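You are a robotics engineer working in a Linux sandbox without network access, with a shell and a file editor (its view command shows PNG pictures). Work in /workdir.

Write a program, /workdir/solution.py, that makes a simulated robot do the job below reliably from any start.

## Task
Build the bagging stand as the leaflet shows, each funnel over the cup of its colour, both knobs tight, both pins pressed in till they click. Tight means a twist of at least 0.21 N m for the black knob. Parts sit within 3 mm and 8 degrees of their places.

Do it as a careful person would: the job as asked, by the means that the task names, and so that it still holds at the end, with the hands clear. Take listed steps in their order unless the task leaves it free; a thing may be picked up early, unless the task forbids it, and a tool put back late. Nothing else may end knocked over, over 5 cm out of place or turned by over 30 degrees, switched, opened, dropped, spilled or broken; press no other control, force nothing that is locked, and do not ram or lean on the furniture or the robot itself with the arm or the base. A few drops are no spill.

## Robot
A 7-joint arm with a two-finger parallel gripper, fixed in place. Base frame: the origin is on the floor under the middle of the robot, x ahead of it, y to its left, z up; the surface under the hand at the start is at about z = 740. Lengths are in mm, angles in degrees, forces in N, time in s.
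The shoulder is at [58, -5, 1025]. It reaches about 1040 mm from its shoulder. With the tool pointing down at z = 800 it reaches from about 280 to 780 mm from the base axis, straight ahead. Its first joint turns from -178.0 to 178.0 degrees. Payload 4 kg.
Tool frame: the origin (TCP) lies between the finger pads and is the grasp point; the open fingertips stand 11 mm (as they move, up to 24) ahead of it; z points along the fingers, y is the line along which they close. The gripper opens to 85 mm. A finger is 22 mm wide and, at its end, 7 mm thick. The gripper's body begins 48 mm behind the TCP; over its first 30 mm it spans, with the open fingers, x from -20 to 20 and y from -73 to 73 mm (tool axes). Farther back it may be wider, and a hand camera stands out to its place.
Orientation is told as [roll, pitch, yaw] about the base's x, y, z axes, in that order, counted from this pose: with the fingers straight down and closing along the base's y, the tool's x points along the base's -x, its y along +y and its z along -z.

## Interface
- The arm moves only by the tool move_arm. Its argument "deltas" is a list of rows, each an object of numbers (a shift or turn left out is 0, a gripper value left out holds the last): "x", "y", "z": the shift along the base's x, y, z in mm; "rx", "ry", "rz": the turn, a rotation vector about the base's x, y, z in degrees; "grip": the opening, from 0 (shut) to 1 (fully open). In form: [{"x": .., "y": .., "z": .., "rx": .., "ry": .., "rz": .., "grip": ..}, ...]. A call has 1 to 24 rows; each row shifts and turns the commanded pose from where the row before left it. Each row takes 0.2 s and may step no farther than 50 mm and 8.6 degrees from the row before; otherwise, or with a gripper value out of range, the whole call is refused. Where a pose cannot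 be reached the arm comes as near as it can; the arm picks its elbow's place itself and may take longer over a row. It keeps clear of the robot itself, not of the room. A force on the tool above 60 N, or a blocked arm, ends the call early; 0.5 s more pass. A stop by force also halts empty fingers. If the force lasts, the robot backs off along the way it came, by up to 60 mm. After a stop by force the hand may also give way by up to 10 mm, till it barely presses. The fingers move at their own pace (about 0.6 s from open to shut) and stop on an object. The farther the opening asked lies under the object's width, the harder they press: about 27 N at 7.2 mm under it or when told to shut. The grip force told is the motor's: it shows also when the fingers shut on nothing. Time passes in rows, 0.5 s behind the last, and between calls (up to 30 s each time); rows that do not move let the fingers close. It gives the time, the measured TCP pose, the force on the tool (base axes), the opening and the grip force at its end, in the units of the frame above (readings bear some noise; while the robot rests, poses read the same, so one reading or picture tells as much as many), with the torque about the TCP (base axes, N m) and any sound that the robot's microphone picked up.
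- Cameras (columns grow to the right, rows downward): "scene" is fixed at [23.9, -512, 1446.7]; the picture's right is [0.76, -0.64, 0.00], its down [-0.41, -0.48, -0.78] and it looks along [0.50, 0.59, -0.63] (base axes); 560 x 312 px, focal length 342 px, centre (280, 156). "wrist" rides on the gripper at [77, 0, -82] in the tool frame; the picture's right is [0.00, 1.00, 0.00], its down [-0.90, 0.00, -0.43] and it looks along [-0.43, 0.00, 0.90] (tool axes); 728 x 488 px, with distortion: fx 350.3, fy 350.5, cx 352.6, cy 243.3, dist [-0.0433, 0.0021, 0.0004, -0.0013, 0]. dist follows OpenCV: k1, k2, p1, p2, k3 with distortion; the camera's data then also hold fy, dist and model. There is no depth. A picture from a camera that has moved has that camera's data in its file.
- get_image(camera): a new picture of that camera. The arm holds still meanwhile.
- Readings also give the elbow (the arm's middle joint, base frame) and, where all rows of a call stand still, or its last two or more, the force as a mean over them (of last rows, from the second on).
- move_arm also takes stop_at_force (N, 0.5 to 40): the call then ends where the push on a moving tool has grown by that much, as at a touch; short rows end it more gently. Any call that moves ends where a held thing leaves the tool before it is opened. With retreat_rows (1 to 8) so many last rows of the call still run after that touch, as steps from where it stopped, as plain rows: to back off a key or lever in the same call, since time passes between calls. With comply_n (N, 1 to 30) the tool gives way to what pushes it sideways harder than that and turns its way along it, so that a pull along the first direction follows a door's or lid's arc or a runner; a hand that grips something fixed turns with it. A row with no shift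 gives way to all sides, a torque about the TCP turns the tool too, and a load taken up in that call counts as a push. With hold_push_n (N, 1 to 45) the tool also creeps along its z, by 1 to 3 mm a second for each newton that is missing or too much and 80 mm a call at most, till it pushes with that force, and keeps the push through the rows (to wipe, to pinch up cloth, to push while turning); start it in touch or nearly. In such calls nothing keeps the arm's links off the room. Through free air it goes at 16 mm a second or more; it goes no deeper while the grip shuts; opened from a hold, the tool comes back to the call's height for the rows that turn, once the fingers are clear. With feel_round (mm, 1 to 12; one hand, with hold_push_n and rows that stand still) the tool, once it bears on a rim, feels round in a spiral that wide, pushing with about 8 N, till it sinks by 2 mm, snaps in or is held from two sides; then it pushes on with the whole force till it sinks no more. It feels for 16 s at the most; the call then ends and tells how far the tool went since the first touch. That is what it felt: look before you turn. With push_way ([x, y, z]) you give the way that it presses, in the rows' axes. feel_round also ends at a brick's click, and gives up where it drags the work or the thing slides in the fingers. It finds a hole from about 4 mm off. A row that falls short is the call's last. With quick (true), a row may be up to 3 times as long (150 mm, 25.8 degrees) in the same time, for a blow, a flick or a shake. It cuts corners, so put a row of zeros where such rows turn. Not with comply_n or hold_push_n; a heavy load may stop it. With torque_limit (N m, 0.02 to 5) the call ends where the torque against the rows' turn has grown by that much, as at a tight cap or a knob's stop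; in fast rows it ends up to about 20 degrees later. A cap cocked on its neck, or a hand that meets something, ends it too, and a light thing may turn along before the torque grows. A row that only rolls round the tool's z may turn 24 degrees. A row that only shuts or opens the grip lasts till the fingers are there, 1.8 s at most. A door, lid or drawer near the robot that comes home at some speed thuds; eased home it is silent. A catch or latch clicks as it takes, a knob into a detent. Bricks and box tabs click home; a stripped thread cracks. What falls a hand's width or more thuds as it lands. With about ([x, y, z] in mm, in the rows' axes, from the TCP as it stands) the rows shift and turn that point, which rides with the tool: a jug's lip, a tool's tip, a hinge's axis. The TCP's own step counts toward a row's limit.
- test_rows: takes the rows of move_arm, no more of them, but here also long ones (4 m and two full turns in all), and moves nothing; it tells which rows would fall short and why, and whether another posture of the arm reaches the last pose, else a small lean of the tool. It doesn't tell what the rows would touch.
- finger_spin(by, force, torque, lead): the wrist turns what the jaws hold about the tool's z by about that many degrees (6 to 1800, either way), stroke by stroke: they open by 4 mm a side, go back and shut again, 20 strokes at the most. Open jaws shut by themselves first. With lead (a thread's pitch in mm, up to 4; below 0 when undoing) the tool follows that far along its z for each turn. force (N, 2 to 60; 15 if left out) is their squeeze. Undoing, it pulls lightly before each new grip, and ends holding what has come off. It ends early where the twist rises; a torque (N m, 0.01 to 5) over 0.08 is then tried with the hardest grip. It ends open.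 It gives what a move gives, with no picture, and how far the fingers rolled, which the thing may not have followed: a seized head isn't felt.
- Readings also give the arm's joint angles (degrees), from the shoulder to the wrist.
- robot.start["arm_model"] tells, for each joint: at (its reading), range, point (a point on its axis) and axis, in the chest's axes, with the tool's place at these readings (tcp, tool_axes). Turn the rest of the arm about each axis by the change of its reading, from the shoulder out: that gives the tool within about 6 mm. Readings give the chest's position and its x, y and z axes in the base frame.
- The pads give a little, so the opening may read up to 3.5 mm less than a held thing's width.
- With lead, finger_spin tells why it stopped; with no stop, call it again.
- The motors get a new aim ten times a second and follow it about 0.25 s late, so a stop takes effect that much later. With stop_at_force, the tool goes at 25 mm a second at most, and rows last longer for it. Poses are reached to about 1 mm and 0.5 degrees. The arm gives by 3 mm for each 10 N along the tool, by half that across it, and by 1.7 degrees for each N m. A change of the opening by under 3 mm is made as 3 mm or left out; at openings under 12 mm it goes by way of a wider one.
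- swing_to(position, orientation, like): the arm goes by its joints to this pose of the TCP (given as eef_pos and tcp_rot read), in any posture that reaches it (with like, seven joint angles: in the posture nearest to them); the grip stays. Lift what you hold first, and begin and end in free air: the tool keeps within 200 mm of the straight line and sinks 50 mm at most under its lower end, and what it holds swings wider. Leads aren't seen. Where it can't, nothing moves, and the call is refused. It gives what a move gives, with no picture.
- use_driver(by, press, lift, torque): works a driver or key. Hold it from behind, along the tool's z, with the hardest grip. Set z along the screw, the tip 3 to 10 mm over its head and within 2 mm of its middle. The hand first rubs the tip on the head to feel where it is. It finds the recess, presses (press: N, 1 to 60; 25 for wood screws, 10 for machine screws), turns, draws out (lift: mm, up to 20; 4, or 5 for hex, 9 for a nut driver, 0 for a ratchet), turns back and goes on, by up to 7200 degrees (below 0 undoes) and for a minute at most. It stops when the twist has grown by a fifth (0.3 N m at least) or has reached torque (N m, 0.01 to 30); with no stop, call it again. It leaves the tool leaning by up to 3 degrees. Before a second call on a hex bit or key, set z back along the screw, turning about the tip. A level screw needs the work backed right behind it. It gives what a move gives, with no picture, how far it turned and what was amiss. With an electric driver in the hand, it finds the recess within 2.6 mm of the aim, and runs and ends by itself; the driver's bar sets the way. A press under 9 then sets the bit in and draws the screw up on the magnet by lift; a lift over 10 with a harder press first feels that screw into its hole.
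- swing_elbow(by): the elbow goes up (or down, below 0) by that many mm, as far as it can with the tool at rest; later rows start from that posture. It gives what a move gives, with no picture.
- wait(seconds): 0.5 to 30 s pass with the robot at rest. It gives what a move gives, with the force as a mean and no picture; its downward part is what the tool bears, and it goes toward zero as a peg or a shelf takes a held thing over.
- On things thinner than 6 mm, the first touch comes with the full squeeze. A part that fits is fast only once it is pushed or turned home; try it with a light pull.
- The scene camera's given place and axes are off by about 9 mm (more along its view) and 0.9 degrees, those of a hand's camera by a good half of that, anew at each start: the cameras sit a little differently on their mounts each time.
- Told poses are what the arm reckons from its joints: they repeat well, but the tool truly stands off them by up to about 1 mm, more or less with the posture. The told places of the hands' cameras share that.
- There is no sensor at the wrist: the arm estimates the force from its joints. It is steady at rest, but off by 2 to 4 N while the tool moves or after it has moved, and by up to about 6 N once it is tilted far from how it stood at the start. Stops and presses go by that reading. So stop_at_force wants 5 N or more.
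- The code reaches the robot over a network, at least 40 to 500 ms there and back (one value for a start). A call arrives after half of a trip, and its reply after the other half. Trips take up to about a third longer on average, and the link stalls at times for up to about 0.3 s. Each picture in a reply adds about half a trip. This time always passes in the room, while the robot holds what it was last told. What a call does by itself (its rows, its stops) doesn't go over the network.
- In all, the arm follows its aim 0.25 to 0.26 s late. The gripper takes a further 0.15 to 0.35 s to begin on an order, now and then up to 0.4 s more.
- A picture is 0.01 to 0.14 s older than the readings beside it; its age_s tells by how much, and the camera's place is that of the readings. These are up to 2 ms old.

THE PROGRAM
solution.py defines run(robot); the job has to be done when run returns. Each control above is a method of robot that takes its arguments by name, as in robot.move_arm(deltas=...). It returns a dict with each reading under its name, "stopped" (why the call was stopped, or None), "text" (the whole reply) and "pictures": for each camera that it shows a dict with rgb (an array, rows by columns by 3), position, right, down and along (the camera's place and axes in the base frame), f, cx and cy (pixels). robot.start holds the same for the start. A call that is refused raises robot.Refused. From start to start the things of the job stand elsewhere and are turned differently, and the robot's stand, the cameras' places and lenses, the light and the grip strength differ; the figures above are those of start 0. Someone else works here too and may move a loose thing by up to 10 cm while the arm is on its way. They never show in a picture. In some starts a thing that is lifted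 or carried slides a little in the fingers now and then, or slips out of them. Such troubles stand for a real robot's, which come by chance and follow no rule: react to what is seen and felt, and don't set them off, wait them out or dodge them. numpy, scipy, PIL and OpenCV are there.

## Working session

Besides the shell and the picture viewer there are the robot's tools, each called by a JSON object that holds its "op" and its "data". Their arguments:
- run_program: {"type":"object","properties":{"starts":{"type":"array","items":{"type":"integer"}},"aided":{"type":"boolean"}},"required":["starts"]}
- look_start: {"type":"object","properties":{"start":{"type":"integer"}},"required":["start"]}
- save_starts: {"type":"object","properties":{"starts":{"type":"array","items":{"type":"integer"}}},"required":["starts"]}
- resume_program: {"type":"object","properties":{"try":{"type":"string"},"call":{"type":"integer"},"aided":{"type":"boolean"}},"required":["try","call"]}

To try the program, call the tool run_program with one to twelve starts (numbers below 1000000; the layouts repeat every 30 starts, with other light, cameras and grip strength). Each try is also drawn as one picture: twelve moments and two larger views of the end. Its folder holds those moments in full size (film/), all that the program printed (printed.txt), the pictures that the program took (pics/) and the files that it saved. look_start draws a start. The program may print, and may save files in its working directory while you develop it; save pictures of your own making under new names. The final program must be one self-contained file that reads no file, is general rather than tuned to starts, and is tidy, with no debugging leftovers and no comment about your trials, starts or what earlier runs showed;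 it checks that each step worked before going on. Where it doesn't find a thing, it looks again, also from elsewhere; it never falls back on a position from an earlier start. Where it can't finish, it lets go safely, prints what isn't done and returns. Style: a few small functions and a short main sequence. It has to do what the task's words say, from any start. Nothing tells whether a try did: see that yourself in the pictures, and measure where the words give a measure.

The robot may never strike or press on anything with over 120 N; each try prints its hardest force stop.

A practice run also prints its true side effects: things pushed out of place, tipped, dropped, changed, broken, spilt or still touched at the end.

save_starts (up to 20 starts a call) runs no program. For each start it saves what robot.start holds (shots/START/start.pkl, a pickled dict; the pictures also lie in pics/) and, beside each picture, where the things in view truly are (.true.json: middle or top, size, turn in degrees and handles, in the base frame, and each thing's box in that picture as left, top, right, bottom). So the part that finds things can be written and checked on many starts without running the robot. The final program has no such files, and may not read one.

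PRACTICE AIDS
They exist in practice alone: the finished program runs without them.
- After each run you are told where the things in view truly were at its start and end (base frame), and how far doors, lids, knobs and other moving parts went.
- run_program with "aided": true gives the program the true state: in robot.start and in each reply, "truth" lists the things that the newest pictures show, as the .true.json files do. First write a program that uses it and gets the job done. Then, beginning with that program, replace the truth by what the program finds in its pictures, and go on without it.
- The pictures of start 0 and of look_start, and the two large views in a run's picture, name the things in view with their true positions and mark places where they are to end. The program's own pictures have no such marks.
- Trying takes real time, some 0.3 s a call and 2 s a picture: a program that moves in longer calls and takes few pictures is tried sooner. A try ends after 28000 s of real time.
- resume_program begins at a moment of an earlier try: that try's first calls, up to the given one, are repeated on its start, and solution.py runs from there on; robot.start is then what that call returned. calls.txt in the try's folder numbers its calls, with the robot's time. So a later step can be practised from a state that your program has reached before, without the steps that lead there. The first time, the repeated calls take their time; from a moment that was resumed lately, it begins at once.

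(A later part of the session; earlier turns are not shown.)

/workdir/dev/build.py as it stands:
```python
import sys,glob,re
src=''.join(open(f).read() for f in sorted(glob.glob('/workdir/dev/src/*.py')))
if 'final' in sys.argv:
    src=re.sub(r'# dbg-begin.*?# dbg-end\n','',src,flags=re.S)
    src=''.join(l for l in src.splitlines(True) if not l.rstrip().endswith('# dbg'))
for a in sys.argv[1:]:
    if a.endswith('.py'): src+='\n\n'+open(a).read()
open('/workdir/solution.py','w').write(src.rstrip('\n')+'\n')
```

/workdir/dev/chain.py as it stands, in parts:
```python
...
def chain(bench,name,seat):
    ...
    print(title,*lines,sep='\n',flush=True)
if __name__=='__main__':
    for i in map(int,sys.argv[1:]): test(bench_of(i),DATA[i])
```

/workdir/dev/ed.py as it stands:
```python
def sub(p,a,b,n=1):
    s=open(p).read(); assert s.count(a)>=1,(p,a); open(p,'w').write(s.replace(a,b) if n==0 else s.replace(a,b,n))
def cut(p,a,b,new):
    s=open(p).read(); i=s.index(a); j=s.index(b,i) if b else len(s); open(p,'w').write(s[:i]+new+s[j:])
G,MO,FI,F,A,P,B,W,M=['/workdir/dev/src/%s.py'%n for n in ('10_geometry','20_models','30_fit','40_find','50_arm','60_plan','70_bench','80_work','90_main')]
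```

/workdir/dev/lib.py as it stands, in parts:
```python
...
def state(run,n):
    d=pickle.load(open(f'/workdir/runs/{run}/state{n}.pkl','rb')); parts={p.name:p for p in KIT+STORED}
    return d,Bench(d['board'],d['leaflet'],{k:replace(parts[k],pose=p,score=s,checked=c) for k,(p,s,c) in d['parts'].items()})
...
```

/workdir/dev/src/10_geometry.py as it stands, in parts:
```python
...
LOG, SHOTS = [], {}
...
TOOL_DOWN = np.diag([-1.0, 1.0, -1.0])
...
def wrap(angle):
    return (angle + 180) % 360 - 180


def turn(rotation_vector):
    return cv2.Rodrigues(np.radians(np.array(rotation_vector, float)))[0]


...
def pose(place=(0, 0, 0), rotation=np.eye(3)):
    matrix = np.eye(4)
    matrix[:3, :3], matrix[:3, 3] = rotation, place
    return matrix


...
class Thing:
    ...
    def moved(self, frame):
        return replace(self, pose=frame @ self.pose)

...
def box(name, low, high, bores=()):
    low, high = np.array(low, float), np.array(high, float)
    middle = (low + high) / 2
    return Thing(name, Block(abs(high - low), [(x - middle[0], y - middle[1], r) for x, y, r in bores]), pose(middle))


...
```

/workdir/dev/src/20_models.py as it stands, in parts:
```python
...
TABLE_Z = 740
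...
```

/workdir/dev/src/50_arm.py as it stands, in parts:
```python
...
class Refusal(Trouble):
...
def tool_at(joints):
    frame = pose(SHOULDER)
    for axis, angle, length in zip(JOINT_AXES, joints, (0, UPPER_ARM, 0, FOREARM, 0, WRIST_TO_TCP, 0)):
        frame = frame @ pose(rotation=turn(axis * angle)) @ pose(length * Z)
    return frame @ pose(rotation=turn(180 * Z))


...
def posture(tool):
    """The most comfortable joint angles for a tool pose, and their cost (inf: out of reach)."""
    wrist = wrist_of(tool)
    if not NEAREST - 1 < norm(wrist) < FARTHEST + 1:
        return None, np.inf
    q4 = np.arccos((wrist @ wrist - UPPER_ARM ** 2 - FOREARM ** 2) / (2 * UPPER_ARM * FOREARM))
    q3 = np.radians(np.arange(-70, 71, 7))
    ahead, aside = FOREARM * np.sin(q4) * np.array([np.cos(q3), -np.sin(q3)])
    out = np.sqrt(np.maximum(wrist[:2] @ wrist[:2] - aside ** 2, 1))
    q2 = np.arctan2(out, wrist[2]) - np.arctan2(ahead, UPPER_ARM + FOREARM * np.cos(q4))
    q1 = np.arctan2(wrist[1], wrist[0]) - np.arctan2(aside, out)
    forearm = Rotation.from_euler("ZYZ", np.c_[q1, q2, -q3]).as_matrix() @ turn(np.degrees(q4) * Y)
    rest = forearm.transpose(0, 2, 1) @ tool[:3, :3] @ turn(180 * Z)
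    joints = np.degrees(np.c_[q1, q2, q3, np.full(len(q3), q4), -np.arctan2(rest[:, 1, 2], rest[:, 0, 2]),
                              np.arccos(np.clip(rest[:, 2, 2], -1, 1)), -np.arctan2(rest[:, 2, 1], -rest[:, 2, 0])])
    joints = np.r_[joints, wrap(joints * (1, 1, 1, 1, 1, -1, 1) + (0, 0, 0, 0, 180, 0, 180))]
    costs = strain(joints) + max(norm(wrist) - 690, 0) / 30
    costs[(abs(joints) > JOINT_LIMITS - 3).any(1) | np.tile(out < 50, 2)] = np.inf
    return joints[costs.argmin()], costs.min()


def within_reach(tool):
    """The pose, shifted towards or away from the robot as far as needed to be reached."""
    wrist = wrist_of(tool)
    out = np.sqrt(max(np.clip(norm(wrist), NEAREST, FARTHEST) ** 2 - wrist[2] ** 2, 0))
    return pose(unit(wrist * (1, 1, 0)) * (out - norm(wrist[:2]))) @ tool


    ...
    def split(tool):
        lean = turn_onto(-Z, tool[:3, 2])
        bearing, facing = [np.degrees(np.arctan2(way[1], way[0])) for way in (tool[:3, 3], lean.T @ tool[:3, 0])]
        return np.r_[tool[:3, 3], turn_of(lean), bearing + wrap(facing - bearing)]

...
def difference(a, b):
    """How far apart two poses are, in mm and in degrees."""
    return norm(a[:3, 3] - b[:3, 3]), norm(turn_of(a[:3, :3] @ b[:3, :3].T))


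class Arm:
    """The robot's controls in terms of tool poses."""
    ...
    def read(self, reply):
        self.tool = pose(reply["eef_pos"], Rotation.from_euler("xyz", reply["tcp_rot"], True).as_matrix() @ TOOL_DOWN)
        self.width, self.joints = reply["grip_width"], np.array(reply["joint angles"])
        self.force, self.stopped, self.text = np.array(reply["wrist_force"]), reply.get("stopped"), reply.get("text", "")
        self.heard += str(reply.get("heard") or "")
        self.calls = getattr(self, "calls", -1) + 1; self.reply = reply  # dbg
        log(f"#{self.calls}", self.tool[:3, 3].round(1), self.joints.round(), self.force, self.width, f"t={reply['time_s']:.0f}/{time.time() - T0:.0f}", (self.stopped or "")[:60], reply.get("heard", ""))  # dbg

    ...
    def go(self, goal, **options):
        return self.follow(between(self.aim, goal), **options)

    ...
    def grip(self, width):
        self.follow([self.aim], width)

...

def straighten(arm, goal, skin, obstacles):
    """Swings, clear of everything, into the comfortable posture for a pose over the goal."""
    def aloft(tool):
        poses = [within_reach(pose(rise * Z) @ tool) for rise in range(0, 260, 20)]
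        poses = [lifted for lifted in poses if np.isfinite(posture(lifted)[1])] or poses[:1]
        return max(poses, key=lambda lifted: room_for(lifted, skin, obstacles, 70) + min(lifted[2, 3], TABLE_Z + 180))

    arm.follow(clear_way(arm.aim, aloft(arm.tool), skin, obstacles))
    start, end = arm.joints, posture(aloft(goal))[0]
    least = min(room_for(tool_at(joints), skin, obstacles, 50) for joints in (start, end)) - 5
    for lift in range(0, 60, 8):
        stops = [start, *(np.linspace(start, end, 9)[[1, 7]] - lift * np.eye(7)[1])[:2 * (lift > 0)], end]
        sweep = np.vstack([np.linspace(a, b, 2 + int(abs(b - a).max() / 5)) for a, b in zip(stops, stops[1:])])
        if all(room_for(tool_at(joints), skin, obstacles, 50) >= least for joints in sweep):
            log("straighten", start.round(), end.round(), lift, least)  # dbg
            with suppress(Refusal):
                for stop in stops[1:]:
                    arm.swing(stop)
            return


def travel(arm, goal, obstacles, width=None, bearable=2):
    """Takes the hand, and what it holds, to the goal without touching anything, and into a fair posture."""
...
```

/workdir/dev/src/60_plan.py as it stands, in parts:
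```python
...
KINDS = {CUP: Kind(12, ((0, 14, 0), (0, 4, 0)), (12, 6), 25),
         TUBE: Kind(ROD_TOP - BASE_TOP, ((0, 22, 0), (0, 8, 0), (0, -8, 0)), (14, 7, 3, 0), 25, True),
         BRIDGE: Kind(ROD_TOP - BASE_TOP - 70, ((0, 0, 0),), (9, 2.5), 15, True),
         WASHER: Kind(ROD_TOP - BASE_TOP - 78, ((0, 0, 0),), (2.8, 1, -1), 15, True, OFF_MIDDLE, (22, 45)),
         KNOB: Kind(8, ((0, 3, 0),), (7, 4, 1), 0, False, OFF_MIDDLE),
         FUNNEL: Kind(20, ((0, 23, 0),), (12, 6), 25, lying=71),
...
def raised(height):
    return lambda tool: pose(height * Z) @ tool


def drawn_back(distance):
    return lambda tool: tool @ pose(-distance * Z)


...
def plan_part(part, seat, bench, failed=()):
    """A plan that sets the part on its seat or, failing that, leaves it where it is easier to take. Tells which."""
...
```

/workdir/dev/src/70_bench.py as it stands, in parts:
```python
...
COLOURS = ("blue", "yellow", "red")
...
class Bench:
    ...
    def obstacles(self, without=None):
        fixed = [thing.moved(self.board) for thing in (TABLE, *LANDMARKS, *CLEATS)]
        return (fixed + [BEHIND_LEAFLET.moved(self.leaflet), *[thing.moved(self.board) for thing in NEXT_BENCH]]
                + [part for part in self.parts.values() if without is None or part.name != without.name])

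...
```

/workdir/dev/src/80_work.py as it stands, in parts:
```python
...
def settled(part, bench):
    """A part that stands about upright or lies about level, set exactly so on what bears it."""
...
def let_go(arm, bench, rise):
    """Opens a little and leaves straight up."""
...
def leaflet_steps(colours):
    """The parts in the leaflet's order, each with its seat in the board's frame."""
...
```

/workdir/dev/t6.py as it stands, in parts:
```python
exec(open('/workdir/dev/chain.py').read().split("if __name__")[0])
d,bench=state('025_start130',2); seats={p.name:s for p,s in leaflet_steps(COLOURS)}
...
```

{"op": "run_program", "data": {"starts": [122,130,134,138], "aided": true}}

```text
start 122: the program ran to its end; ended at 1 s after 1 calls; force stops 0; side effects: none; picture: runs/026_start122/film.png
truly, at the start (base frame, mm): funnel bridge middle [375.0, 276.0, 765.0], turned -45.0 degrees; blue catch cup middle [322.0, 513.0, 777.0], turned -45.0 degrees; blue stand funnel middle [313.0, 737.0, 770.0], turned 38.0 degrees; yellow catch cup middle [385.0, 576.0, 777.0], turned -45.0 degrees; yellow stand funnel middle [168.0, 431.0, 779.0], turned -93.0 degrees; red catch cup middle [131.0, 577.0, 771.0], turned 21.0 degrees; red stand funnel middle [235.0, 618.0, 779.0], turned -150.0 degrees; spacer tube middle [682.0, 383.0, 761.0], turned -101.0 degrees; thick washer middle [711.0, 313.0, 750.0], turned 118.0 degrees; spacer tube middle [751.0, 151.0, 784.0], turned -179.0 degrees; thick washer middle [783.0, 336.0, 744.0], turned -130.0 degrees; bag pad middle [551.0, 85.0, 762.0], turned -45.0 degrees; brass keeper bar middle [614.0, 127.0, 755.0], turned -159.0 degrees; black knob middle [852.0, 278.0, 749.0], turned 76.0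 degrees; black knob middle [698.0, 84.0, 758.0], turned -23.0 degrees; bag pin middle [741.0, 235.0, 777.0], turned -45.0 degrees
truly, at the end (base frame, mm): funnel bridge middle [375.0, 276.0, 765.0], turned -45.0 degrees; blue catch cup middle [322.0, 513.0, 777.0], turned -45.0 degrees; blue stand funnel middle [313.0, 737.0, 770.0], turned 38.0 degrees; yellow catch cup middle [385.0, 576.0, 777.0], turned -45.0 degrees; yellow stand funnel middle [168.0, 431.0, 779.0], turned -93.0 degrees; red catch cup middle [131.0, 577.0, 771.0], turned 21.0 degrees; red stand funnel middle [235.0, 618.0, 779.0], turned -150.0 degrees; spacer tube middle [682.0, 383.0, 761.0], turned -101.0 degrees; thick washer middle [711.0, 313.0, 750.0], turned 118.0 degrees; spacer tube middle [751.0, 151.0, 784.0], turned -179.0 degrees; thick washer middle [783.0, 336.0, 744.0], turned -130.0 degrees; bag pad middle [551.0, 85.0, 762.0], turned -45.0 degrees; brass keeper bar middle [614.0, 127.0, 755.0], turned -159.0 degrees; black knob middle [852.0, 278.0, 749.0], turned 76.0 degrees; black knob middle [698.0, 84.0, 758.0], turned -23.0 degrees; bag pin middle [741.0, 235.0, 777.0], turned -45.0 degrees
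^^^^^^^^^^^^^^^^^^^^^^^^^^^^^^^^^^^^^^^^^^^^^^^^^^^^^^^^^^^^^^^^^^^^^^^^^^^^^^^^^^^
  File "solution.py", line 999, in travel
    arrived = arm.follow(clear_way(arm.aim, goal, skin, obstacles), width)
                         ~~~~~~~~~^^^^^^^^^^^^^^^^^^^^^^^^^^^^^^^^
  File "solution.py", line 957, in clear_way
    stray = [box("stray", (-2000, -2000, 0), (2000, 2000, TABLE_Z + 70))] * (difference(start, goal)[0] > 60)
            ~~~~~~~~~~~~~~~~~~~~~~~~~~~~~~~~~~~~~~~~~~~~~~~~~~~~~~~~~~~~~~^~~~~~~~~~~~~~~~~~~~~~~~~~~~~~~~~~~
TypeError: can't multiply sequence by non-int of type 'numpy.bool'

start 130: the program ran to its end; ended at 1 s after 1 calls; force stops 0; side effects: none; picture: runs/026_start130/film.png
truly, at the start (base frame, mm): funnel bridge middle [304.0, 276.0, 765.0], turned -45.0 degrees; blue catch cup middle [115.0, 383.0, 775.0], turned 37.0 degrees; blue stand funnel middle [330.0, 708.0, 770.0], turned 46.0 degrees; yellow catch cup middle [315.0, 576.0, 777.0], turned -45.0 degrees; yellow stand funnel middle [32.0, 468.0, 779.0], turned -114.0 degrees; red catch cup middle [28.0, 593.0, 760.0], turned -134.0 degrees; red stand funnel middle [157.0, 693.0, 761.0], turned -55.0 degrees; spacer tube middle [641.0, 303.0, 784.0], turned -101.0 degrees; thick washer middle [584.0, 370.0, 750.0], turned 131.0 degrees; spacer tube middle [735.0, 251.0, 775.0], turned -147.0 degrees; thick washer middle [747.0, 346.0, 744.0], turned 12.0 degrees; bag pad middle [481.0, 85.0, 762.0], turned -45.0 degrees; brass keeper bar middle [351.0, 128.0, 751.0], turned -118.0 degrees; black knob middle [818.0, 404.0, 749.0], turned 37.0 degrees; black knob middle [287.0, 195.0, 752.0], turned 170.0 degrees; bag pin middle [670.0, 235.0, 777.0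], turned -45.0 degrees
truly, at the end (base frame, mm): funnel bridge middle [304.0, 276.0, 765.0], turned -45.0 degrees; blue catch cup middle [115.0, 383.0, 775.0], turned 37.0 degrees; blue stand funnel middle [330.0, 708.0, 770.0], turned 46.0 degrees; yellow catch cup middle [315.0, 576.0, 777.0], turned -45.0 degrees; yellow stand funnel middle [32.0, 468.0, 779.0], turned -114.0 degrees; red catch cup middle [28.0, 593.0, 760.0], turned -134.0 degrees; red stand funnel middle [157.0, 693.0, 761.0], turned -55.0 degrees; spacer tube middle [641.0, 303.0, 784.0], turned -101.0 degrees; thick washer middle [584.0, 370.0, 750.0], turned 131.0 degrees; spacer tube middle [735.0, 251.0, 775.0], turned -147.0 degrees; thick washer middle [747.0, 346.0, 744.0], turned 12.0 degrees; bag pad middle [481.0, 85.0, 762.0], turned -45.0 degrees; brass keeper bar middle [351.0, 128.0, 751.0], turned -118.0 degrees; black knob middle [818.0, 404.0, 749.0], turned 37.0 degrees; black knob middle [287.0, 195.0, 752.0], turned 170.0 degrees; bag pin middle [670.0, 235.0, 777.0], turned -45.0 degrees
^^^^^^^^^^^^^^^^^^^^^^^^^^^^^^^^^^^^^^^^^^^^^^^^^^^^^^^^^^^^^^^^^^^^^^^^^^^^^^^^^^^
  File "solution.py", line 999, in travel
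    arrived = arm.follow(clear_way(arm.aim, goal, skin, obstacles), width)
                         ~~~~~~~~~^^^^^^^^^^^^^^^^^^^^^^^^^^^^^^^^
  File "solution.py", line 957, in clear_way
    stray = [box("stray", (-2000, -2000, 0), (2000, 2000, TABLE_Z + 70))] * (difference(start, goal)[0] > 60)
            ~~~~~~~~~~~~~~~~~~~~~~~~~~~~~~~~~~~~~~~~~~~~~~~~~~~~~~~~~~~~~~^~~~~~~~~~~~~~~~~~~~~~~~~~~~~~~~~~~
TypeError: can't multiply sequence by non-int of type 'numpy.bool'

start 134: the program ran to its end; ended at 1 s after 1 calls; force stops 0; side effects: none; picture: runs/026_start134/film.png
truly, at the start (base frame, mm): funnel bridge middle [304.0, 276.0, 765.0], turned -45.0 degrees; blue catch cup middle [251.0, 513.0, 777.0], turned -45.0 degrees; blue stand funnel middle [228.0, 764.0, 761.0], turned -168.0 degrees; yellow catch cup middle [315.0, 576.0, 777.0], turned -45.0 degrees; yellow stand funnel middle [106.0, 467.0, 780.0], turned -60.0 degrees; red catch cup middle [149.0, 377.0, 775.0], turned -159.0 degrees; red stand funnel middle [146.0, 624.0, 779.0], turned -128.0 degrees; spacer tube middle [681.0, 152.0, 784.0], turned 82.0 degrees; thick washer middle [696.0, 258.0, 750.0], turned -151.0 degrees; spacer tube middle [614.0, 201.0, 784.0], turned -6.0 degrees; thick washer middle [609.0, 319.0, 753.0], turned -46.0 degrees; bag pad middle [481.0, 85.0, 762.0], turned -45.0 degrees; brass keeper bar middle [622.0, 56.0, 750.0], turned 136.0 degrees; black knob middle [767.0, 217.0, 754.0], turned 133.0 degrees; black knob middle [513.0, 190.0, 758.0], turned 173.0 degrees; bag pin middle [670.0, 235.0, 777.0], turned -45.0 degrees
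truly, at the end (base frame, mm): funnel bridge middle [304.0, 276.0, 765.0], turned -45.0 degrees; blue catch cup middle [251.0, 513.0, 777.0], turned -45.0 degrees; blue stand funnel middle [228.0, 764.0, 761.0], turned -168.0 degrees; yellow catch cup middle [315.0, 576.0, 777.0], turned -45.0 degrees; yellow stand funnel middle [106.0, 467.0, 780.0], turned -60.0 degrees; red catch cup middle [149.0, 377.0, 775.0], turned -159.0 degrees; red stand funnel middle [146.0, 624.0, 779.0], turned -128.0 degrees; spacer tube middle [681.0, 152.0, 784.0], turned 82.0 degrees; thick washer middle [696.0, 258.0, 750.0], turned -151.0 degrees; spacer tube middle [614.0, 201.0, 784.0], turned -6.0 degrees; thick washer middle [609.0, 319.0, 753.0], turned -46.0 degrees; bag pad middle [481.0, 85.0, 762.0], turned -45.0 degrees; brass keeper bar middle [622.0, 56.0, 750.0], turned 136.0 degrees; black knob middle [767.0, 217.0, 754.0], turned 133.0 degrees; black knob middle [513.0, 190.0, 758.0], turned 173.0 degrees; bag pin middle [670.0, 235.0, 777.0], turned -45.0 degrees
^^^^^^^^^^^^^^^^^^^^^^^^^^^^^^^^^^^^^^^^^^^^^^^^^^^^^^^^^^^^^^^^^^^^^^^^^^^^^^^^^^^
  File "solution.py", line 999, in travel
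    arrived = arm.follow(clear_way(arm.aim, goal, skin, obstacles), width)
                         ~~~~~~~~~^^^^^^^^^^^^^^^^^^^^^^^^^^^^^^^^
  File "solution.py", line 957, in clear_way
    stray = [box("stray", (-2000, -2000, 0), (2000, 2000, TABLE_Z + 70))] * (difference(start, goal)[0] > 60)
            ~~~~~~~~~~~~~~~~~~~~~~~~~~~~~~~~~~~~~~~~~~~~~~~~~~~~~~~~~~~~~~^~~~~~~~~~~~~~~~~~~~~~~~~~~~~~~~~~~
TypeError: can't multiply sequence by non-int of type 'numpy.bool'

start 138: the program ran to its end; ended at 1 s after 1 calls; force stops 0; side effects: none; picture: runs/026_start138/film.png
truly, at the start (base frame, mm): funnel bridge middle [198.0, 382.0, 765.0], turned -45.0 degrees; blue catch cup middle [38.0, 485.0, 775.0], turned 23.0 degrees; blue stand funnel middle [234.0, 797.0, 770.0], turned 97.0 degrees; yellow catch cup middle [107.0, 803.0, 775.0], turned -43.0 degrees; yellow stand funnel middle [-22.0, 655.0, 779.0], turned -133.0 degrees; red catch cup middle [86.0, 384.0, 771.0], turned -44.0 degrees; red stand funnel middle [-1.0, 762.0, 761.0], turned 117.0 degrees; spacer tube middle [541.0, 450.0, 767.0], turned 163.0 degrees; thick washer middle [445.0, 509.0, 750.0], turned 151.0 degrees; spacer tube middle [501.0, 488.0, 767.0], turned -73.0 degrees; thick washer middle [598.0, 417.0, 744.0], turned -37.0 degrees; bag pad middle [375.0, 191.0, 762.0], turned -45.0 degrees; brass keeper bar middle [196.0, 269.0, 749.0], turned -130.0 degrees; black knob middle [480.0, 383.0, 758.0], turned -37.0 degrees; black knob middle [288.0, 192.0, 750.0], turned -44.0 degrees; bag pin middle [564.0, 341.0, 777.0], turned -45.0 degrees
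truly, at the end (base frame, mm): funnel bridge middle [198.0, 382.0, 765.0], turned -45.0 degrees; blue catch cup middle [38.0, 485.0, 775.0], turned 23.0 degrees; blue stand funnel middle [234.0, 797.0, 770.0], turned 97.0 degrees; yellow catch cup middle [107.0, 803.0, 775.0], turned -43.0 degrees; yellow stand funnel middle [-22.0, 655.0, 779.0], turned -133.0 degrees; red catch cup middle [86.0, 384.0, 771.0], turned -44.0 degrees; red stand funnel middle [-1.0, 762.0, 761.0], turned 117.0 degrees; spacer tube middle [541.0, 450.0, 767.0], turned 163.0 degrees; thick washer middle [445.0, 509.0, 750.0], turned 151.0 degrees; spacer tube middle [501.0, 488.0, 767.0], turned -73.0 degrees; thick washer middle [598.0, 417.0, 744.0], turned -37.0 degrees; bag pad middle [375.0, 191.0, 762.0], turned -45.0 degrees; brass keeper bar middle [196.0, 269.0, 749.0], turned -130.0 degrees; black knob middle [480.0, 383.0, 758.0], turned -37.0 degrees; black knob middle [288.0, 192.0, 750.0], turned -44.0 degrees; bag pin middle [564.0, 341.0, 777.0], turned -45.0 degrees
^^^^^^^^^^^^^^^^^^^^^^^^^^^^^^^^^^^^^^^^^^^^^^^^^^^^^^^^^^^^^^^^^^^^^^^^^^^^^^^^^^^
  File "solution.py", line 999, in travel
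    arrived = arm.follow(clear_way(arm.aim, goal, skin, obstacles), width)
                         ~~~~~~~~~^^^^^^^^^^^^^^^^^^^^^^^^^^^^^^^^
  File "solution.py", line 957, in clear_way
    stray = [box("stray", (-2000, -2000, 0), (2000, 2000, TABLE_Z + 70))] * (difference(start, goal)[0] > 60)
            ~~~~~~~~~~~~~~~~~~~~~~~~~~~~~~~~~~~~~~~~~~~~~~~~~~~~~~~~~~~~~~^~~~~~~~~~~~~~~~~~~~~~~~~~~~~~~~~~~
TypeError: can't multiply sequence by non-int of type 'numpy.bool'
```

```bash
cd /workdir && python - <<'E'
exec(open('/workdir/dev/ed.py').read())
sub(A,'''[box("stray", (-2000, -2000, 0), (2000, 2000, TABLE_Z + 70))] * (difference(start, goal)[0] > 60)''','''[box("stray", (-2000, -2000, 0), (2000, 2000, TABLE_Z + 70))] if difference(start, goal)[0] > 60 else []''')
E
cat > dev/mock.py <<'E'
exec(open('/workdir/dev/chain.py').read().split("if __name__")[0])
class Mock:
    class Refused(Exception): pass
    def __init__(s,d):
        s.tool=pose((450,100,1050),TOOL_DOWN); s.q=posture(s.tool)[0]; s.w=85; s.n=0; s.sw=0
        c=s.tool@d['mount']; s.start=dict(s.rep(),pictures=dict(wrist=dict(position=c[:3,3],right=c[:3,0],down=c[:3,1],along=c[:3,2])))
    def rep(s): return {'eef_pos':s.tool[:3,3],'tcp_rot':Rotation.from_matrix(s.tool[:3,:3]@TOOL_DOWN).as_euler('xyz',True),'grip_width':s.w,'joint angles':s.q,'wrist_force':[0,0,0],'time_s':0}
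    def move_arm(s,deltas,**k):
        assert 1<=len(deltas)<=24
        for r in deltas:
            v=np.array([r[a] for a in('x','y','z','rx','ry','rz')]); assert norm(v[:3])<=50 and norm(v[3:])<=24.01
            s.tool=pose(s.tool[:3,3]+v[:3],turn(v[3:])@s.tool[:3,:3]); s.w=r.get('grip',s.w/85)*85; s.n+=1
        q=posture(within_reach(s.tool))[0]; s.q=q
        if np.random.rand()<.3: s.q=wrap(q*(1,1,1,1,1,-1,1)+(0,0,0,0,180,0,180))
        return s.rep()
    def swing_to(s,position,orientation,like): s.q=np.array(like); s.tool=tool_at(s.q); s.sw+=1; return s.rep()
for run in sys.argv[1:]:
    d,bench=state(run,0); r=Mock(d); arm=Arm(r); t0=time.time()
    for part,seat in leaflet_steps(COLOURS):
        for _ in range(3):
            p=bench.parts[part.name]=settled(bench.parts[part.name],bench); plan,direct=plan_part(p,bench.board@seat,bench); t=time.time(); n=r.n
            try:
                travel(arm,within_reach(drawn_back(45)(plan.pick)),bench.obstacles(),plan.opening)
                arm.go(plan.pick); arm.grip(plan.grasp.width); arm.held=bench.parts.pop(p.name).moved(inv(arm.tool)); arm.span=plan.grasp.width; arm.go(raised(25)(plan.pick))
                travel(arm,raised(KINDS[p.shape].entry+10 if direct else 25)(plan.place),bench.obstacles())
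                arm.go(raised(0 if direct else -3)(plan.place)); let_go(arm,bench,max(45,KINDS[p.shape].entry+10))
            except Trouble as e: print(part.name,e); arm.held=None; bench.parts[p.name]=replace(p,pose=bench.board@seat); break
            if time.time()-t>4: print(part.name,'slow',round(time.time()-t))
            if direct: break
    print(run,'rows',r.n,'swings',r.sw,round(time.time()-t0),'s',[l[-9:] for l in LOG if l.startswith('straighten')]); LOG.clear()
E
python dev/mock.py 025_start122 025_start130 & python dev/mock.py 025_start134 025_start138; wait
```

```text
025_start134 rows 1010 swings 22 65 s ['] 0 45.00', '] 8 45.00', '] 0 45.00', '] 8 45.00', '] 0 45.00', '] 0 45.00', '] 0 45.00', '] 0 45.00', ' 7.] 0 45', '] 0 45.00', '] 0 45.00', '] 0 45.00']
025_start138 rows 1129 swings 26 77 s ['] 0 45.00', '] 0 45.00', '] 0 45.00', '] 0 45.00', '] 0 45.00', '] 0 45.00', '-5.] 0 45', '-2.] 0 45', '] 0 45.00', '] 8 45.00', '] 0 45.00', '] 0 45.00', '] 0 45.00', '] 0 45.00', '44.] 0 45']
025_start122 rows 921 swings 32 76 s ['] 8 45.00', ' 7.] 0 45', '] 0 45.00', '] 8 45.00', '] 0 45.00', '] 0 45.00', '] 0 45.00', '] 0 45.00', '] 0 45.00', '] 0 45.00', '] 0 45.00', '] 0 45.00', '] 0 45.00', '] 0 45.00']
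025_start130 rows 1041 swings 14 72 s ['39.] 0 45', '] 0 45.00', '] 0 45.00', '] 0 45.00', '11.] 0 45', '] 0 45.00', '] 0 45.00', '] 0 45.00', '-4.] 0 45', '] 8 45.00', '] 0 45.00']
```

```bash
cd /workdir && python dev/build.py
```

```text
(no output)
```

{"op": "run_program", "data": {"starts": [122,130,134,138], "aided": true}}

```text
start 122: the program ran to its end; ended at 710 s after 407 calls; force stops 0; side effects: none; picture: runs/027_start122/film.png
truly, at the start (base frame, mm): funnel bridge middle [375.0, 276.0, 765.0], turned -45.0 degrees; blue catch cup middle [322.0, 513.0, 777.0], turned -45.0 degrees; blue stand funnel middle [313.0, 737.0, 770.0], turned 38.0 degrees; yellow catch cup middle [385.0, 576.0, 777.0], turned -45.0 degrees; yellow stand funnel middle [168.0, 431.0, 779.0], turned -93.0 degrees; red catch cup middle [131.0, 577.0, 771.0], turned 21.0 degrees; red stand funnel middle [235.0, 618.0, 779.0], turned -150.0 degrees; spacer tube middle [682.0, 383.0, 761.0], turned -101.0 degrees; thick washer middle [711.0, 313.0, 750.0], turned 118.0 degrees; spacer tube middle [751.0, 151.0, 784.0], turned -179.0 degrees; thick washer middle [783.0, 336.0, 744.0], turned -130.0 degrees; bag pad middle [551.0, 85.0, 762.0], turned -45.0 degrees; brass keeper bar middle [614.0, 127.0, 755.0], turned -159.0 degrees; black knob middle [852.0, 278.0, 749.0], turned 76.0 degrees; black knob middle [698.0, 84.0, 758.0], turned -23.0 degrees; bag pin middle [741.0, 235.0, 777.0], turned -45.0 degrees
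truly, at the end (base frame, mm): funnel bridge middle [515.0, 416.0, 839.0], turned -45.0 degrees; blue catch cup middle [463.0, 467.0, 779.0], turned -3.0 degrees; blue stand funnel middle [464.0, 466.0, 853.0], turned 55.0 degrees; yellow catch cup middle [514.0, 416.0, 779.0], turned -60.0 degrees; yellow stand funnel middle [515.0, 416.0, 853.0], turned -167.0 degrees; red catch cup middle [566.0, 365.0, 779.0], turned -86.0 degrees; red stand funnel middle [567.0, 364.0, 853.0], turned 133.0 degrees; spacer tube middle [427.0, 503.0, 800.0], turned -119.0 degrees; thick washer middle [603.0, 328.0, 847.0], turned 46.0 degrees; spacer tube middle [603.0, 328.0, 800.0], turned -162.0 degrees; bag pad middle [551.0, 85.0, 762.0], turned -45.0 degrees; brass keeper bar middle [615.0, 127.0, 755.0], turned -159.0 degrees; black knob middle [427.0, 503.0, 867.0], turned -172.0 degrees; black knob middle [602.0, 328.0, 867.0], turned -97.0 degrees; bag pin middle [428.0, 411.0, 788.0], turned -9.0 degrees; stand base middle [485.0, 386.0, 806.0], turned -45.0 degrees
stopped on the way: stopped in row 5: the held thing left the tool; the commanded pose is now the measured one; trying again
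move_arm was refused: 42 is not a number from 0.5 to 40; trying again
move_arm was refused: 42 is not a number from 0.5 to 40; trying again
move_arm was refused: 42 is not a number from 0.5 to 40; trying again
move_arm was refused: 42 is not a number from 0.5 to 40; trying again
move_arm was refused: 42 is not a number from 0.5 to 40; trying again
move_arm was refused: 42 is not a number from 0.5 to 40; trying again
move_arm was refused: 42 is not a number from 0.5 to 40; trying again
move_arm was refused: 42 is not a number from 0.5 to 40; trying again
move_arm was refused: 42 is not a number from 0.5 to 40; trying again
move_arm was refused: 42 is not a number from 0.5 to 40; trying again
Stopped: the far pin could not be fitted. Not fitted: far pin, near pin, pad, keeper.

start 130: the program ran to its end; ended at 884 s after 466 calls; force stops 0; side effects: none; picture: runs/027_start130/film.png
truly, at the start (base frame, mm): funnel bridge middle [304.0, 276.0, 765.0], turned -45.0 degrees; blue catch cup middle [115.0, 383.0, 775.0], turned 37.0 degrees; blue stand funnel middle [330.0, 708.0, 770.0], turned 46.0 degrees; yellow catch cup middle [315.0, 576.0, 777.0], turned -45.0 degrees; yellow stand funnel middle [32.0, 468.0, 779.0], turned -114.0 degrees; red catch cup middle [28.0, 593.0, 760.0], turned -134.0 degrees; red stand funnel middle [157.0, 693.0, 761.0], turned -55.0 degrees; spacer tube middle [641.0, 303.0, 784.0], turned -101.0 degrees; thick washer middle [584.0, 370.0, 750.0], turned 131.0 degrees; spacer tube middle [735.0, 251.0, 775.0], turned -147.0 degrees; thick washer middle [747.0, 346.0, 744.0], turned 12.0 degrees; bag pad middle [481.0, 85.0, 762.0], turned -45.0 degrees; brass keeper bar middle [351.0, 128.0,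 751.0], turned -118.0 degrees; black knob middle [818.0, 404.0, 749.0], turned 37.0 degrees; black knob middle [287.0, 195.0, 752.0], turned 170.0 degrees; bag pin middle [670.0, 235.0, 777.0], turned -45.0 degrees
truly, at the end (base frame, mm): funnel bridge middle [444.0, 416.0, 839.0], turned -45.0 degrees; blue catch cup middle [393.0, 467.0, 779.0], turned 59.0 degrees; blue stand funnel middle [394.0, 467.0, 853.0], turned 66.0 degrees; yellow catch cup middle [443.0, 415.0, 779.0], turned -23.0 degrees; yellow stand funnel middle [444.0, 415.0, 853.0], turned -122.0 degrees; red catch cup middle [495.0, 365.0, 779.0], turned -15.0 degrees; red stand funnel middle [495.0, 365.0, 853.0], turned 9.0 degrees; thick washer middle [356.0, 503.0, 847.0], turned 172.0 degrees; spacer tube middle [356.0, 503.0, 800.0], turned -114.0 degrees; bag pad middle [383.0, 354.0, 770.0], turned -45.0 degrees; brass keeper bar middle [341.0, 398.0, 782.0], turned -45.0 degrees; black knob middle [356.0, 503.0, 867.0], turned -106.0 degrees; black knob middle [531.0, 328.0, 867.0], turned -132.0 degrees; bag pin middle [352.0, 409.0, 779.0], turned 19.0 degrees; bag pin middle [329.0, 386.0, 779.0], turned 31.0 degrees; stand base middle [414.0, 386.0, 806.0], turned -45.0 degrees
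stopped on the way: stopped in row 4: the held thing left the tool; the commanded pose is now the measured one; trying again
stopped on the way: stopped in row 9: the held thing left the tool; the commanded pose is now the measured one; trying again
The stand is built.

start 134: the program ran to its end; ended at 1011 s after 435 calls; force stops 0; side effects: none; picture: runs/027_start134/film.png
truly, at the start (base frame, mm): funnel bridge middle [304.0, 276.0, 765.0], turned -45.0 degrees; blue catch cup middle [251.0, 513.0, 777.0], turned -45.0 degrees; blue stand funnel middle [228.0, 764.0, 761.0], turned -168.0 degrees; yellow catch cup middle [315.0, 576.0, 777.0], turned -45.0 degrees; yellow stand funnel middle [106.0, 467.0, 780.0], turned -60.0 degrees; red catch cup middle [149.0, 377.0, 775.0], turned -159.0 degrees; red stand funnel middle [146.0, 624.0, 779.0], turned -128.0 degrees; spacer tube middle [681.0, 152.0, 784.0], turned 82.0 degrees; thick washer middle [696.0, 258.0, 750.0], turned -151.0 degrees; spacer tube middle [614.0, 201.0, 784.0], turned -6.0 degrees; thick washer middle [609.0, 319.0, 753.0], turned -46.0 degrees; bag pad middle [481.0, 85.0, 762.0], turned -45.0 degrees; brass keeper bar middle [622.0, 56.0, 750.0], turned 136.0 degrees; black knob middle [767.0, 217.0, 754.0], turned 133.0 degrees; black knob middle [513.0, 190.0, 758.0], turned 173.0 degrees; bag pin middle [670.0, 235.0, 777.0], turned -45.0 degrees
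truly, at the end (base frame, mm): funnel bridge middle [444.0, 416.0, 839.0], turned -45.0 degrees; blue catch cup middle [393.0, 467.0, 779.0], turned -10.0 degrees; blue stand funnel middle [392.0, 467.0, 853.0], turned -159.0 degrees; yellow catch cup middle [444.0, 417.0, 779.0], turned -71.0 degrees; yellow stand funnel middle [444.0, 416.0, 853.0], turned -57.0 degrees; red catch cup middle [495.0, 365.0, 779.0], turned 120.0 degrees; red stand funnel middle [495.0, 365.0, 853.0], turned 150.0 degrees; spacer tube middle [356.0, 504.0, 800.0], turned 134.0 degrees; thick washer middle [357.0, 503.0, 847.0], turned 166.0 degrees; spacer tube middle [531.0, 328.0, 800.0], turned 0.0 degrees; thick washer middle [532.0, 328.0, 847.0], turned -45.0 degrees; bag pad middle [382.0, 356.0, 770.0], turned -45.0 degrees; brass keeper bar middle [341.0, 398.0, 782.0], turned 135.0 degrees; black knob middle [531.0, 328.0, 867.0], turned 11.0 degrees; black knob middle [356.0, 503.0, 867.0], turned 88.0 degrees; bag pin middle [352.0, 409.0, 779.0], turned 0.0 degrees
The stand is built.

start 138: the program ran to its end; ended at 982 s after 568 calls; force stops 0; side effects: none; picture: runs/027_start138/film.png
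truly, at the start (base frame, mm): funnel bridge middle [198.0, 382.0, 765.0], turned -45.0 degrees; blue catch cup middle [38.0, 485.0, 775.0], turned 23.0 degrees; blue stand funnel middle [234.0, 797.0, 770.0], turned 97.0 degrees; yellow catch cup middle [107.0, 803.0, 775.0], turned -43.0 degrees; yellow stand funnel middle [-22.0, 655.0, 779.0], turned -133.0 degrees; red catch cup middle [86.0, 384.0, 771.0], turned -44.0 degrees; red stand funnel middle [-1.0, 762.0, 761.0], turned 117.0 degrees; spacer tube middle [541.0, 450.0, 767.0], turned 163.0 degrees; thick washer middle [445.0, 509.0, 750.0], turned 151.0 degrees; spacer tube middle [501.0, 488.0, 767.0], turned -73.0 degrees; thick washer middle [598.0, 417.0, 744.0], turned -37.0 degrees; bag pad middle [375.0, 191.0, 762.0], turned -45.0 degrees; brass keeper bar middle [196.0, 269.0, 749.0], turned -130.0 degrees; black knob middle [480.0, 383.0, 758.0], turned -37.0 degrees; black knob middle [288.0, 192.0, 750.0], turned -44.0 degrees; bag pin middle [564.0, 341.0, 777.0], turned -45.0 degrees
truly, at the end (base frame, mm): funnel bridge middle [338.0, 521.0, 839.0], turned -45.0 degrees; blue catch cup middle [287.0, 573.0, 779.0], turned 39.0 degrees; blue stand funnel middle [287.0, 573.0, 853.0], turned 129.0 degrees; yellow catch cup middle [339.0, 521.0, 779.0], turned -77.0 degrees; yellow stand funnel middle [338.0, 522.0, 853.0], turned -144.0 degrees; red catch cup middle [389.0, 471.0, 779.0], turned -55.0 degrees; red stand funnel middle [390.0, 471.0, 853.0], turned -7.0 degrees; thick washer middle [251.0, 610.0, 847.0], turned 37.0 degrees; spacer tube middle [251.0, 610.0, 800.0], turned 45.0 degrees; bag pad middle [276.0, 461.0, 770.0], turned -45.0 degrees; brass keeper bar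 middle [235.0, 504.0, 782.0], turned -45.0 degrees; black knob middle [426.0, 434.0, 867.0], turned 173.0 degrees; black knob middle [251.0, 610.0, 867.0], turned -110.0 degrees; bag pin middle [246.0, 515.0, 779.0], turned -15.0 degrees; bag pin middle [223.0, 492.0, 779.0], turned 15.0 degrees; bagging stand work board middle [269.0, 453.0, 755.0], turned -45.0 degrees
the left tube is not where it was; trying again
could not reach a pose; trying again
could not reach a pose; trying again
The stand is built.
```

```bash
cd /workdir; for s in 122 130 134 138; do echo "=== $s"; grep -c '^straighten' runs/027_start$s/log.txt; grep -c REFUSED runs/027_start$s/log.txt; grep '^=== state' runs/027_start$s/log.txt | awk '{printf "%s ",$NF}'; echo; done; echo; grep -v '^#' runs/027_start122/log.txt | grep -B4 -A9 -m1 'TROUBLE' | cut -c1-140; echo ...; grep -A26 'state13' runs/027_start122/log.txt | cut -c1-150
```

```text
=== 122
2
10
105 168 205 268 498 565 610 704 862 1088 1163 1205 1256 1328 
=== 130
3
0
113 173 237 425 484 556 598 733 796 934 1082 1138 1207 1359 1484 1585 1632 
=== 134
10
8
118 185 246 353 437 529 569 757 870 951 1297 1461 1520 1600 1712 1849 1921 
=== 138
20
14
105 176 217 295 483 623 662 839 924 1048 1123 1178 1231 1458 1591 1712 1763 

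seated? right washer 0.70 [ 0.71 -0.   -0.2 ] 0.12 | truth [ 1.6  0.5 -0.3] tilt 0
=== state8 at call 225 time 439.50 real 862
plan left knob False 2.30 46 leans 24.00 24.00
confirm left knob 0.82 [0.57 0.54 0.02] 0.08 | truth [ 0.2 -0.7 -0.3] tilt 0
TROUBLE stopped on the way: stopped in row 5: the held thing left the tool; the commanded pose is now the measured one
search left knob None 0.78 [315.97 212.06  14.03]
inspected 0.73 [315.94 211.72  14.89] 90.12 | truth [ 0.9 -0.3 -0.2] tilt 90
plan left knob False 6.90 46 leans 36.67 55.00
confirm left knob 0.87 [2.29 0.55 0.01] 0.59 | truth [-1.4 -0.9 -0.2] tilt 90
straighten [  46.   31.  -21.  123.   98.   57. -144.] [ 61.  29.   0. 123. -83. -46.  34.] 8 45.00
swung [ 0.31  0.68  0.48 -0.69 -0.08 -0.05  0.37]
swung [ 0.23  0.18  0.61 -0.11 -0.08 -0.33  0.36]
swung [ 0.17  0.16  0.42 -0.42  0.84  0.34 -0.77]
swung [ 0.    0.04  0.33 -0.23 -0.14  0.42  0.09]
...
=== state13 at call 346 time 653.30 real 1328
plan far pin True 0.72 22 leans 12.00 12.00
#347 [729.2 230.7 851.9] [22. 56.  5. 54. -4. 58. -2.] [-2.   0.5 -2.3] 22.30 t=656/1331  
#348 look
confirm far pin 0.82 [-0.78 -0.72 -0.04] 1.38 | truth [ 1.3  0.9 -0. ] tilt 0
#349 [731.3 230.8 846.9] [21. 57.  5. 51. -4. 61. -2.] [-2.8  0.1 -1.9] 22.30 t=657/1332  
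#350 [730.2 231.3 846.8] [21. 58.  5. 51. -4. 62. -2.] [-2.6 -0.2 -2.2] 22.30 t=658/1333  
#351 [737.7 233.9 807.3] [21. 61.  5. 50. -4. 58. -2.] [-1.6  0.8 -2.6] 22.30 t=660/1335  
#352 [737.7 233.9 807.4] [21. 61.  5. 50. -4. 58. -2.] [-1.5  0.8 -2.4] 5.90 t=662/1341  
#353 [737.3 233.9 832.7] [21. 60.  5. 49. -4. 61. -2.] [-1.5  1.3 -3.3] 5.90 t=663/1345  
#354 [419.6 406.6 831.9] [48. 38. -2. 97.  3. 34. -6.] [-2.9  0.4 -2.5] 5.90 t=667/1353  
#355 look
held 0.59 [-1.5   0.48  6.06] [  0.01 -13.37   0.03] | truth [1.4 1.9 6.7] tilt 1
board 0.59 [ 0.15 -0.04 -0.6 ] [-0.    0.    0.15]
#356 [414.1 401.2 835.8] [ 51.  33.   2. 113.   5.   9. -10.] [-0.3  0.  -2.8] 5.90 t=668/1363  
#357 look
held 0.75 [ 4.46 -0.61  6.04] [-0.06 -4.14 -0.3 ] | truth [-4.3 -5.5 10.8] tilt 14
board 0.61 [-0.03  0.37 -0.37] [ 0.    0.   -0.02]
#358 [407.7 393.8 838. ] [ 53.  32.   4. 119.   5.   1. -11.] [-1.8  0.6 -2.4] 5.90 t=670/1365  
#359 look
held 0.79 [ 2.19 -0.51  0.11] [ 0.   -1.49 -0.02] | truth [-5.8 -6.8  9.4] tilt 19
board 0.54 [ 0.12 -0.79 -0.11] [ 0.   -0.    0.03]
#360 [404.9 391.4 836.5] [ 54.  32.   6. 121.   5.  -3. -11.] [-1.9 -0.5 -2.9] 5.90 t=670/1368  
#361 [405.7 392.  816. ] [ 54.  35.   6. 122.   5.  -6. -11.] [-0.2  0.8  0.3] 5.90 t=675/1404  
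#362 [405.7 391.8 813.9] [ 54.  35.   6. 122.   5.  -7. -11.] [-1.3  1.4  2.6] 5.90 t=676/1418  
#363 [405.6 391.7 813.4] [ 54.  35.   6. 122.   5.  -8. -11.] [-3.1 -0.2  7.2] 5.90 t=678/1433  
pressed  -0.22
```

```bash
cd /workdir && grep -v '^#' runs/027_start130/log.txt | grep -v '^board\|^swung' | grep -B4 -A6 'TROUBLE' | cut -c1-140; echo ======; grep -v '^#' runs/027_start138/log.txt | grep -v '^board\|^swung' | grep -B6 -A5 'TROUBLE' | cut -c1-160
```

```text
seated? blue cup 0.69 [ 0.02 -0.26 -0.58] 0.46 | truth [-1.2  1.5  1.2] tilt 0
=== state1 at call 48 time 105.00 real 173
plan yellow cup True 0.00 57 leans 0.00 0.00
confirm yellow cup 0.75 [-0.9   0.24 -0.01] 0.63 | truth [-0.2  0.9  1.2] tilt 0
TROUBLE stopped on the way: stopped in row 4: the held thing left the tool; the commanded pose is now the measured one
search yellow cup None 0.82 [-205.24  119.98   37.57]
plan yellow cup True 0.35 57 leans 0.00 0.00
confirm yellow cup 0.73 [-0.49 -0.7  -0.02] 0.38 | truth [-0.1  1.5  1.1] tilt 0
held 0.75 [-0.41  0.18  0.01] [ 0.08  0.14 -0.  ] | truth [-0.5  2.4  0.6] tilt 0
lowered to 0.08
seated? yellow cup 0.74 [ 0.08 -0.54 -0.37] 0.90 | truth [-0.8  1.6  1. ] tilt 0
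--
=== state16 at call 424 time 807.60 real 1632
inspected 0.63 [ 136.36 -172.44   12.  ] 20.24 | truth [ 0.3  0.4 -0.2] tilt 20
plan keeper True 3.38 34 leans 19.95 12.00
confirm keeper 0.75 [ 0.62 -0.68 -0.12] 1.35 | truth [-0.3  1.1 -0.1] tilt 20
TROUBLE stopped on the way: stopped in row 9: the held thing left the tool; the commanded pose is now the measured one
straighten [ 108.   90.  160.  132.  121. -112. -108.] [ 82.  -1.   0. 131.  46.  50. -75.] 0 45
search keeper None 0.74 [  85.64 -101.72   16.02]
plan keeper True 2.10 34 leans 12.00 12.00
confirm keeper 0.80 [-0.23  0.1  -0.1 ] 0.09 | truth [0.2 0.4 0.9] tilt 0
held 0.74 [-0.72 -0.08  1.29] [-0.01  1.27  0.23] | truth [0.1 0.8 1.2] tilt 2
lowered to -0.61
======
plan left tube False 7.18 34 leans 22.60 55.00
confirm left tube 0.66 [ 2.25  0.16 -0.05] 3.35 | truth [-2.6 -0.1  1.9] tilt 55
held 0.66 [-0.74 -0.5  -0.67] [ 0.01  0.18 -0.1 ] | truth [ 1.5 -2.7 -0.4] tilt 3
set down at -1.51
plan left tube True 1.72 34 leans 0.00 0.00
confirm left tube 0.14 [ 0.14 -0.9  -0.01] 0.33 | truth [ 3.3 -2.7  0.2] tilt 0
TROUBLE the left tube is not where it was
search left tube None 0.55 [103.46  21.07  59.86]
inspected 0.52 [103.36  21.38  58.34] 0.50 | truth [ 0.5 -0.2  2. ] tilt 0
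plan left tube True 2.22 34 leans 0.00 0.00
confirm left tube 0.67 [-0.19 -0.74 -0.1 ] 0.33 | truth [0.7 0.5 0.4] tilt 0
held 0.72 [-1.08 -0.15  1.12] [-0.06  0.85  0.  ] | truth [0.1 1.7 1.3] tilt 0
--
confirm red funnel 0.79 [ 0.7  -0.69 -0.  ] 1.19 | truth [-1.2  1.4  0.9] tilt 71
held 0.74 [-0.29 -0.13  0.08] [-0.   -0.26 -0.06] | truth [-0.5 -0.8  1.4] tilt 71
set down at -4.04
inspected 0.60 [101.96  19.13  45.83] 71.63 | truth [0.4 0.4 0.7] tilt 71
plan red funnel False 3.76 72 leans 38.08 35.01
confirm red funnel 0.71 [-0.36 -0.3  -0.32] 0.81 | truth [0.8 0.7 1. ] tilt 71
TROUBLE could not reach a pose
straighten [  50.   70.  -92.   91.  -88. -118.  176.] [96. 42.  7. 66. 29. 84. 68.] 56 28.01
REFUSED swing_to [56.14698639675891, 10.749114825039499, -79.8875, 88.0993093026857, -73.72746186908302, -92.26747904363621, 162.2776931517121]
TROUBLE could not reach a pose
straighten [  51.   70.  -92.   91.  -89. -118.  175.] [96. 42.  7. 66. 29. 84. 68.] 40 27.76
REFUSED swing_to [74.6269523886562, 16.984401887638242, -42.20625, 77.74133255939992, -28.658616541790558, -17.154926652726743, 121.9969260309924]
straighten [ 64.  29. -66.  87. -90. -91. 175.] [96. 42.  7. 66. 29. 84. 68.] 0 45
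held 0.73 [0.24 0.05 0.58] [-0.03  0.63  0.22] | truth [-1.   0.5  0.1] tilt 0
set down at -2.53
```

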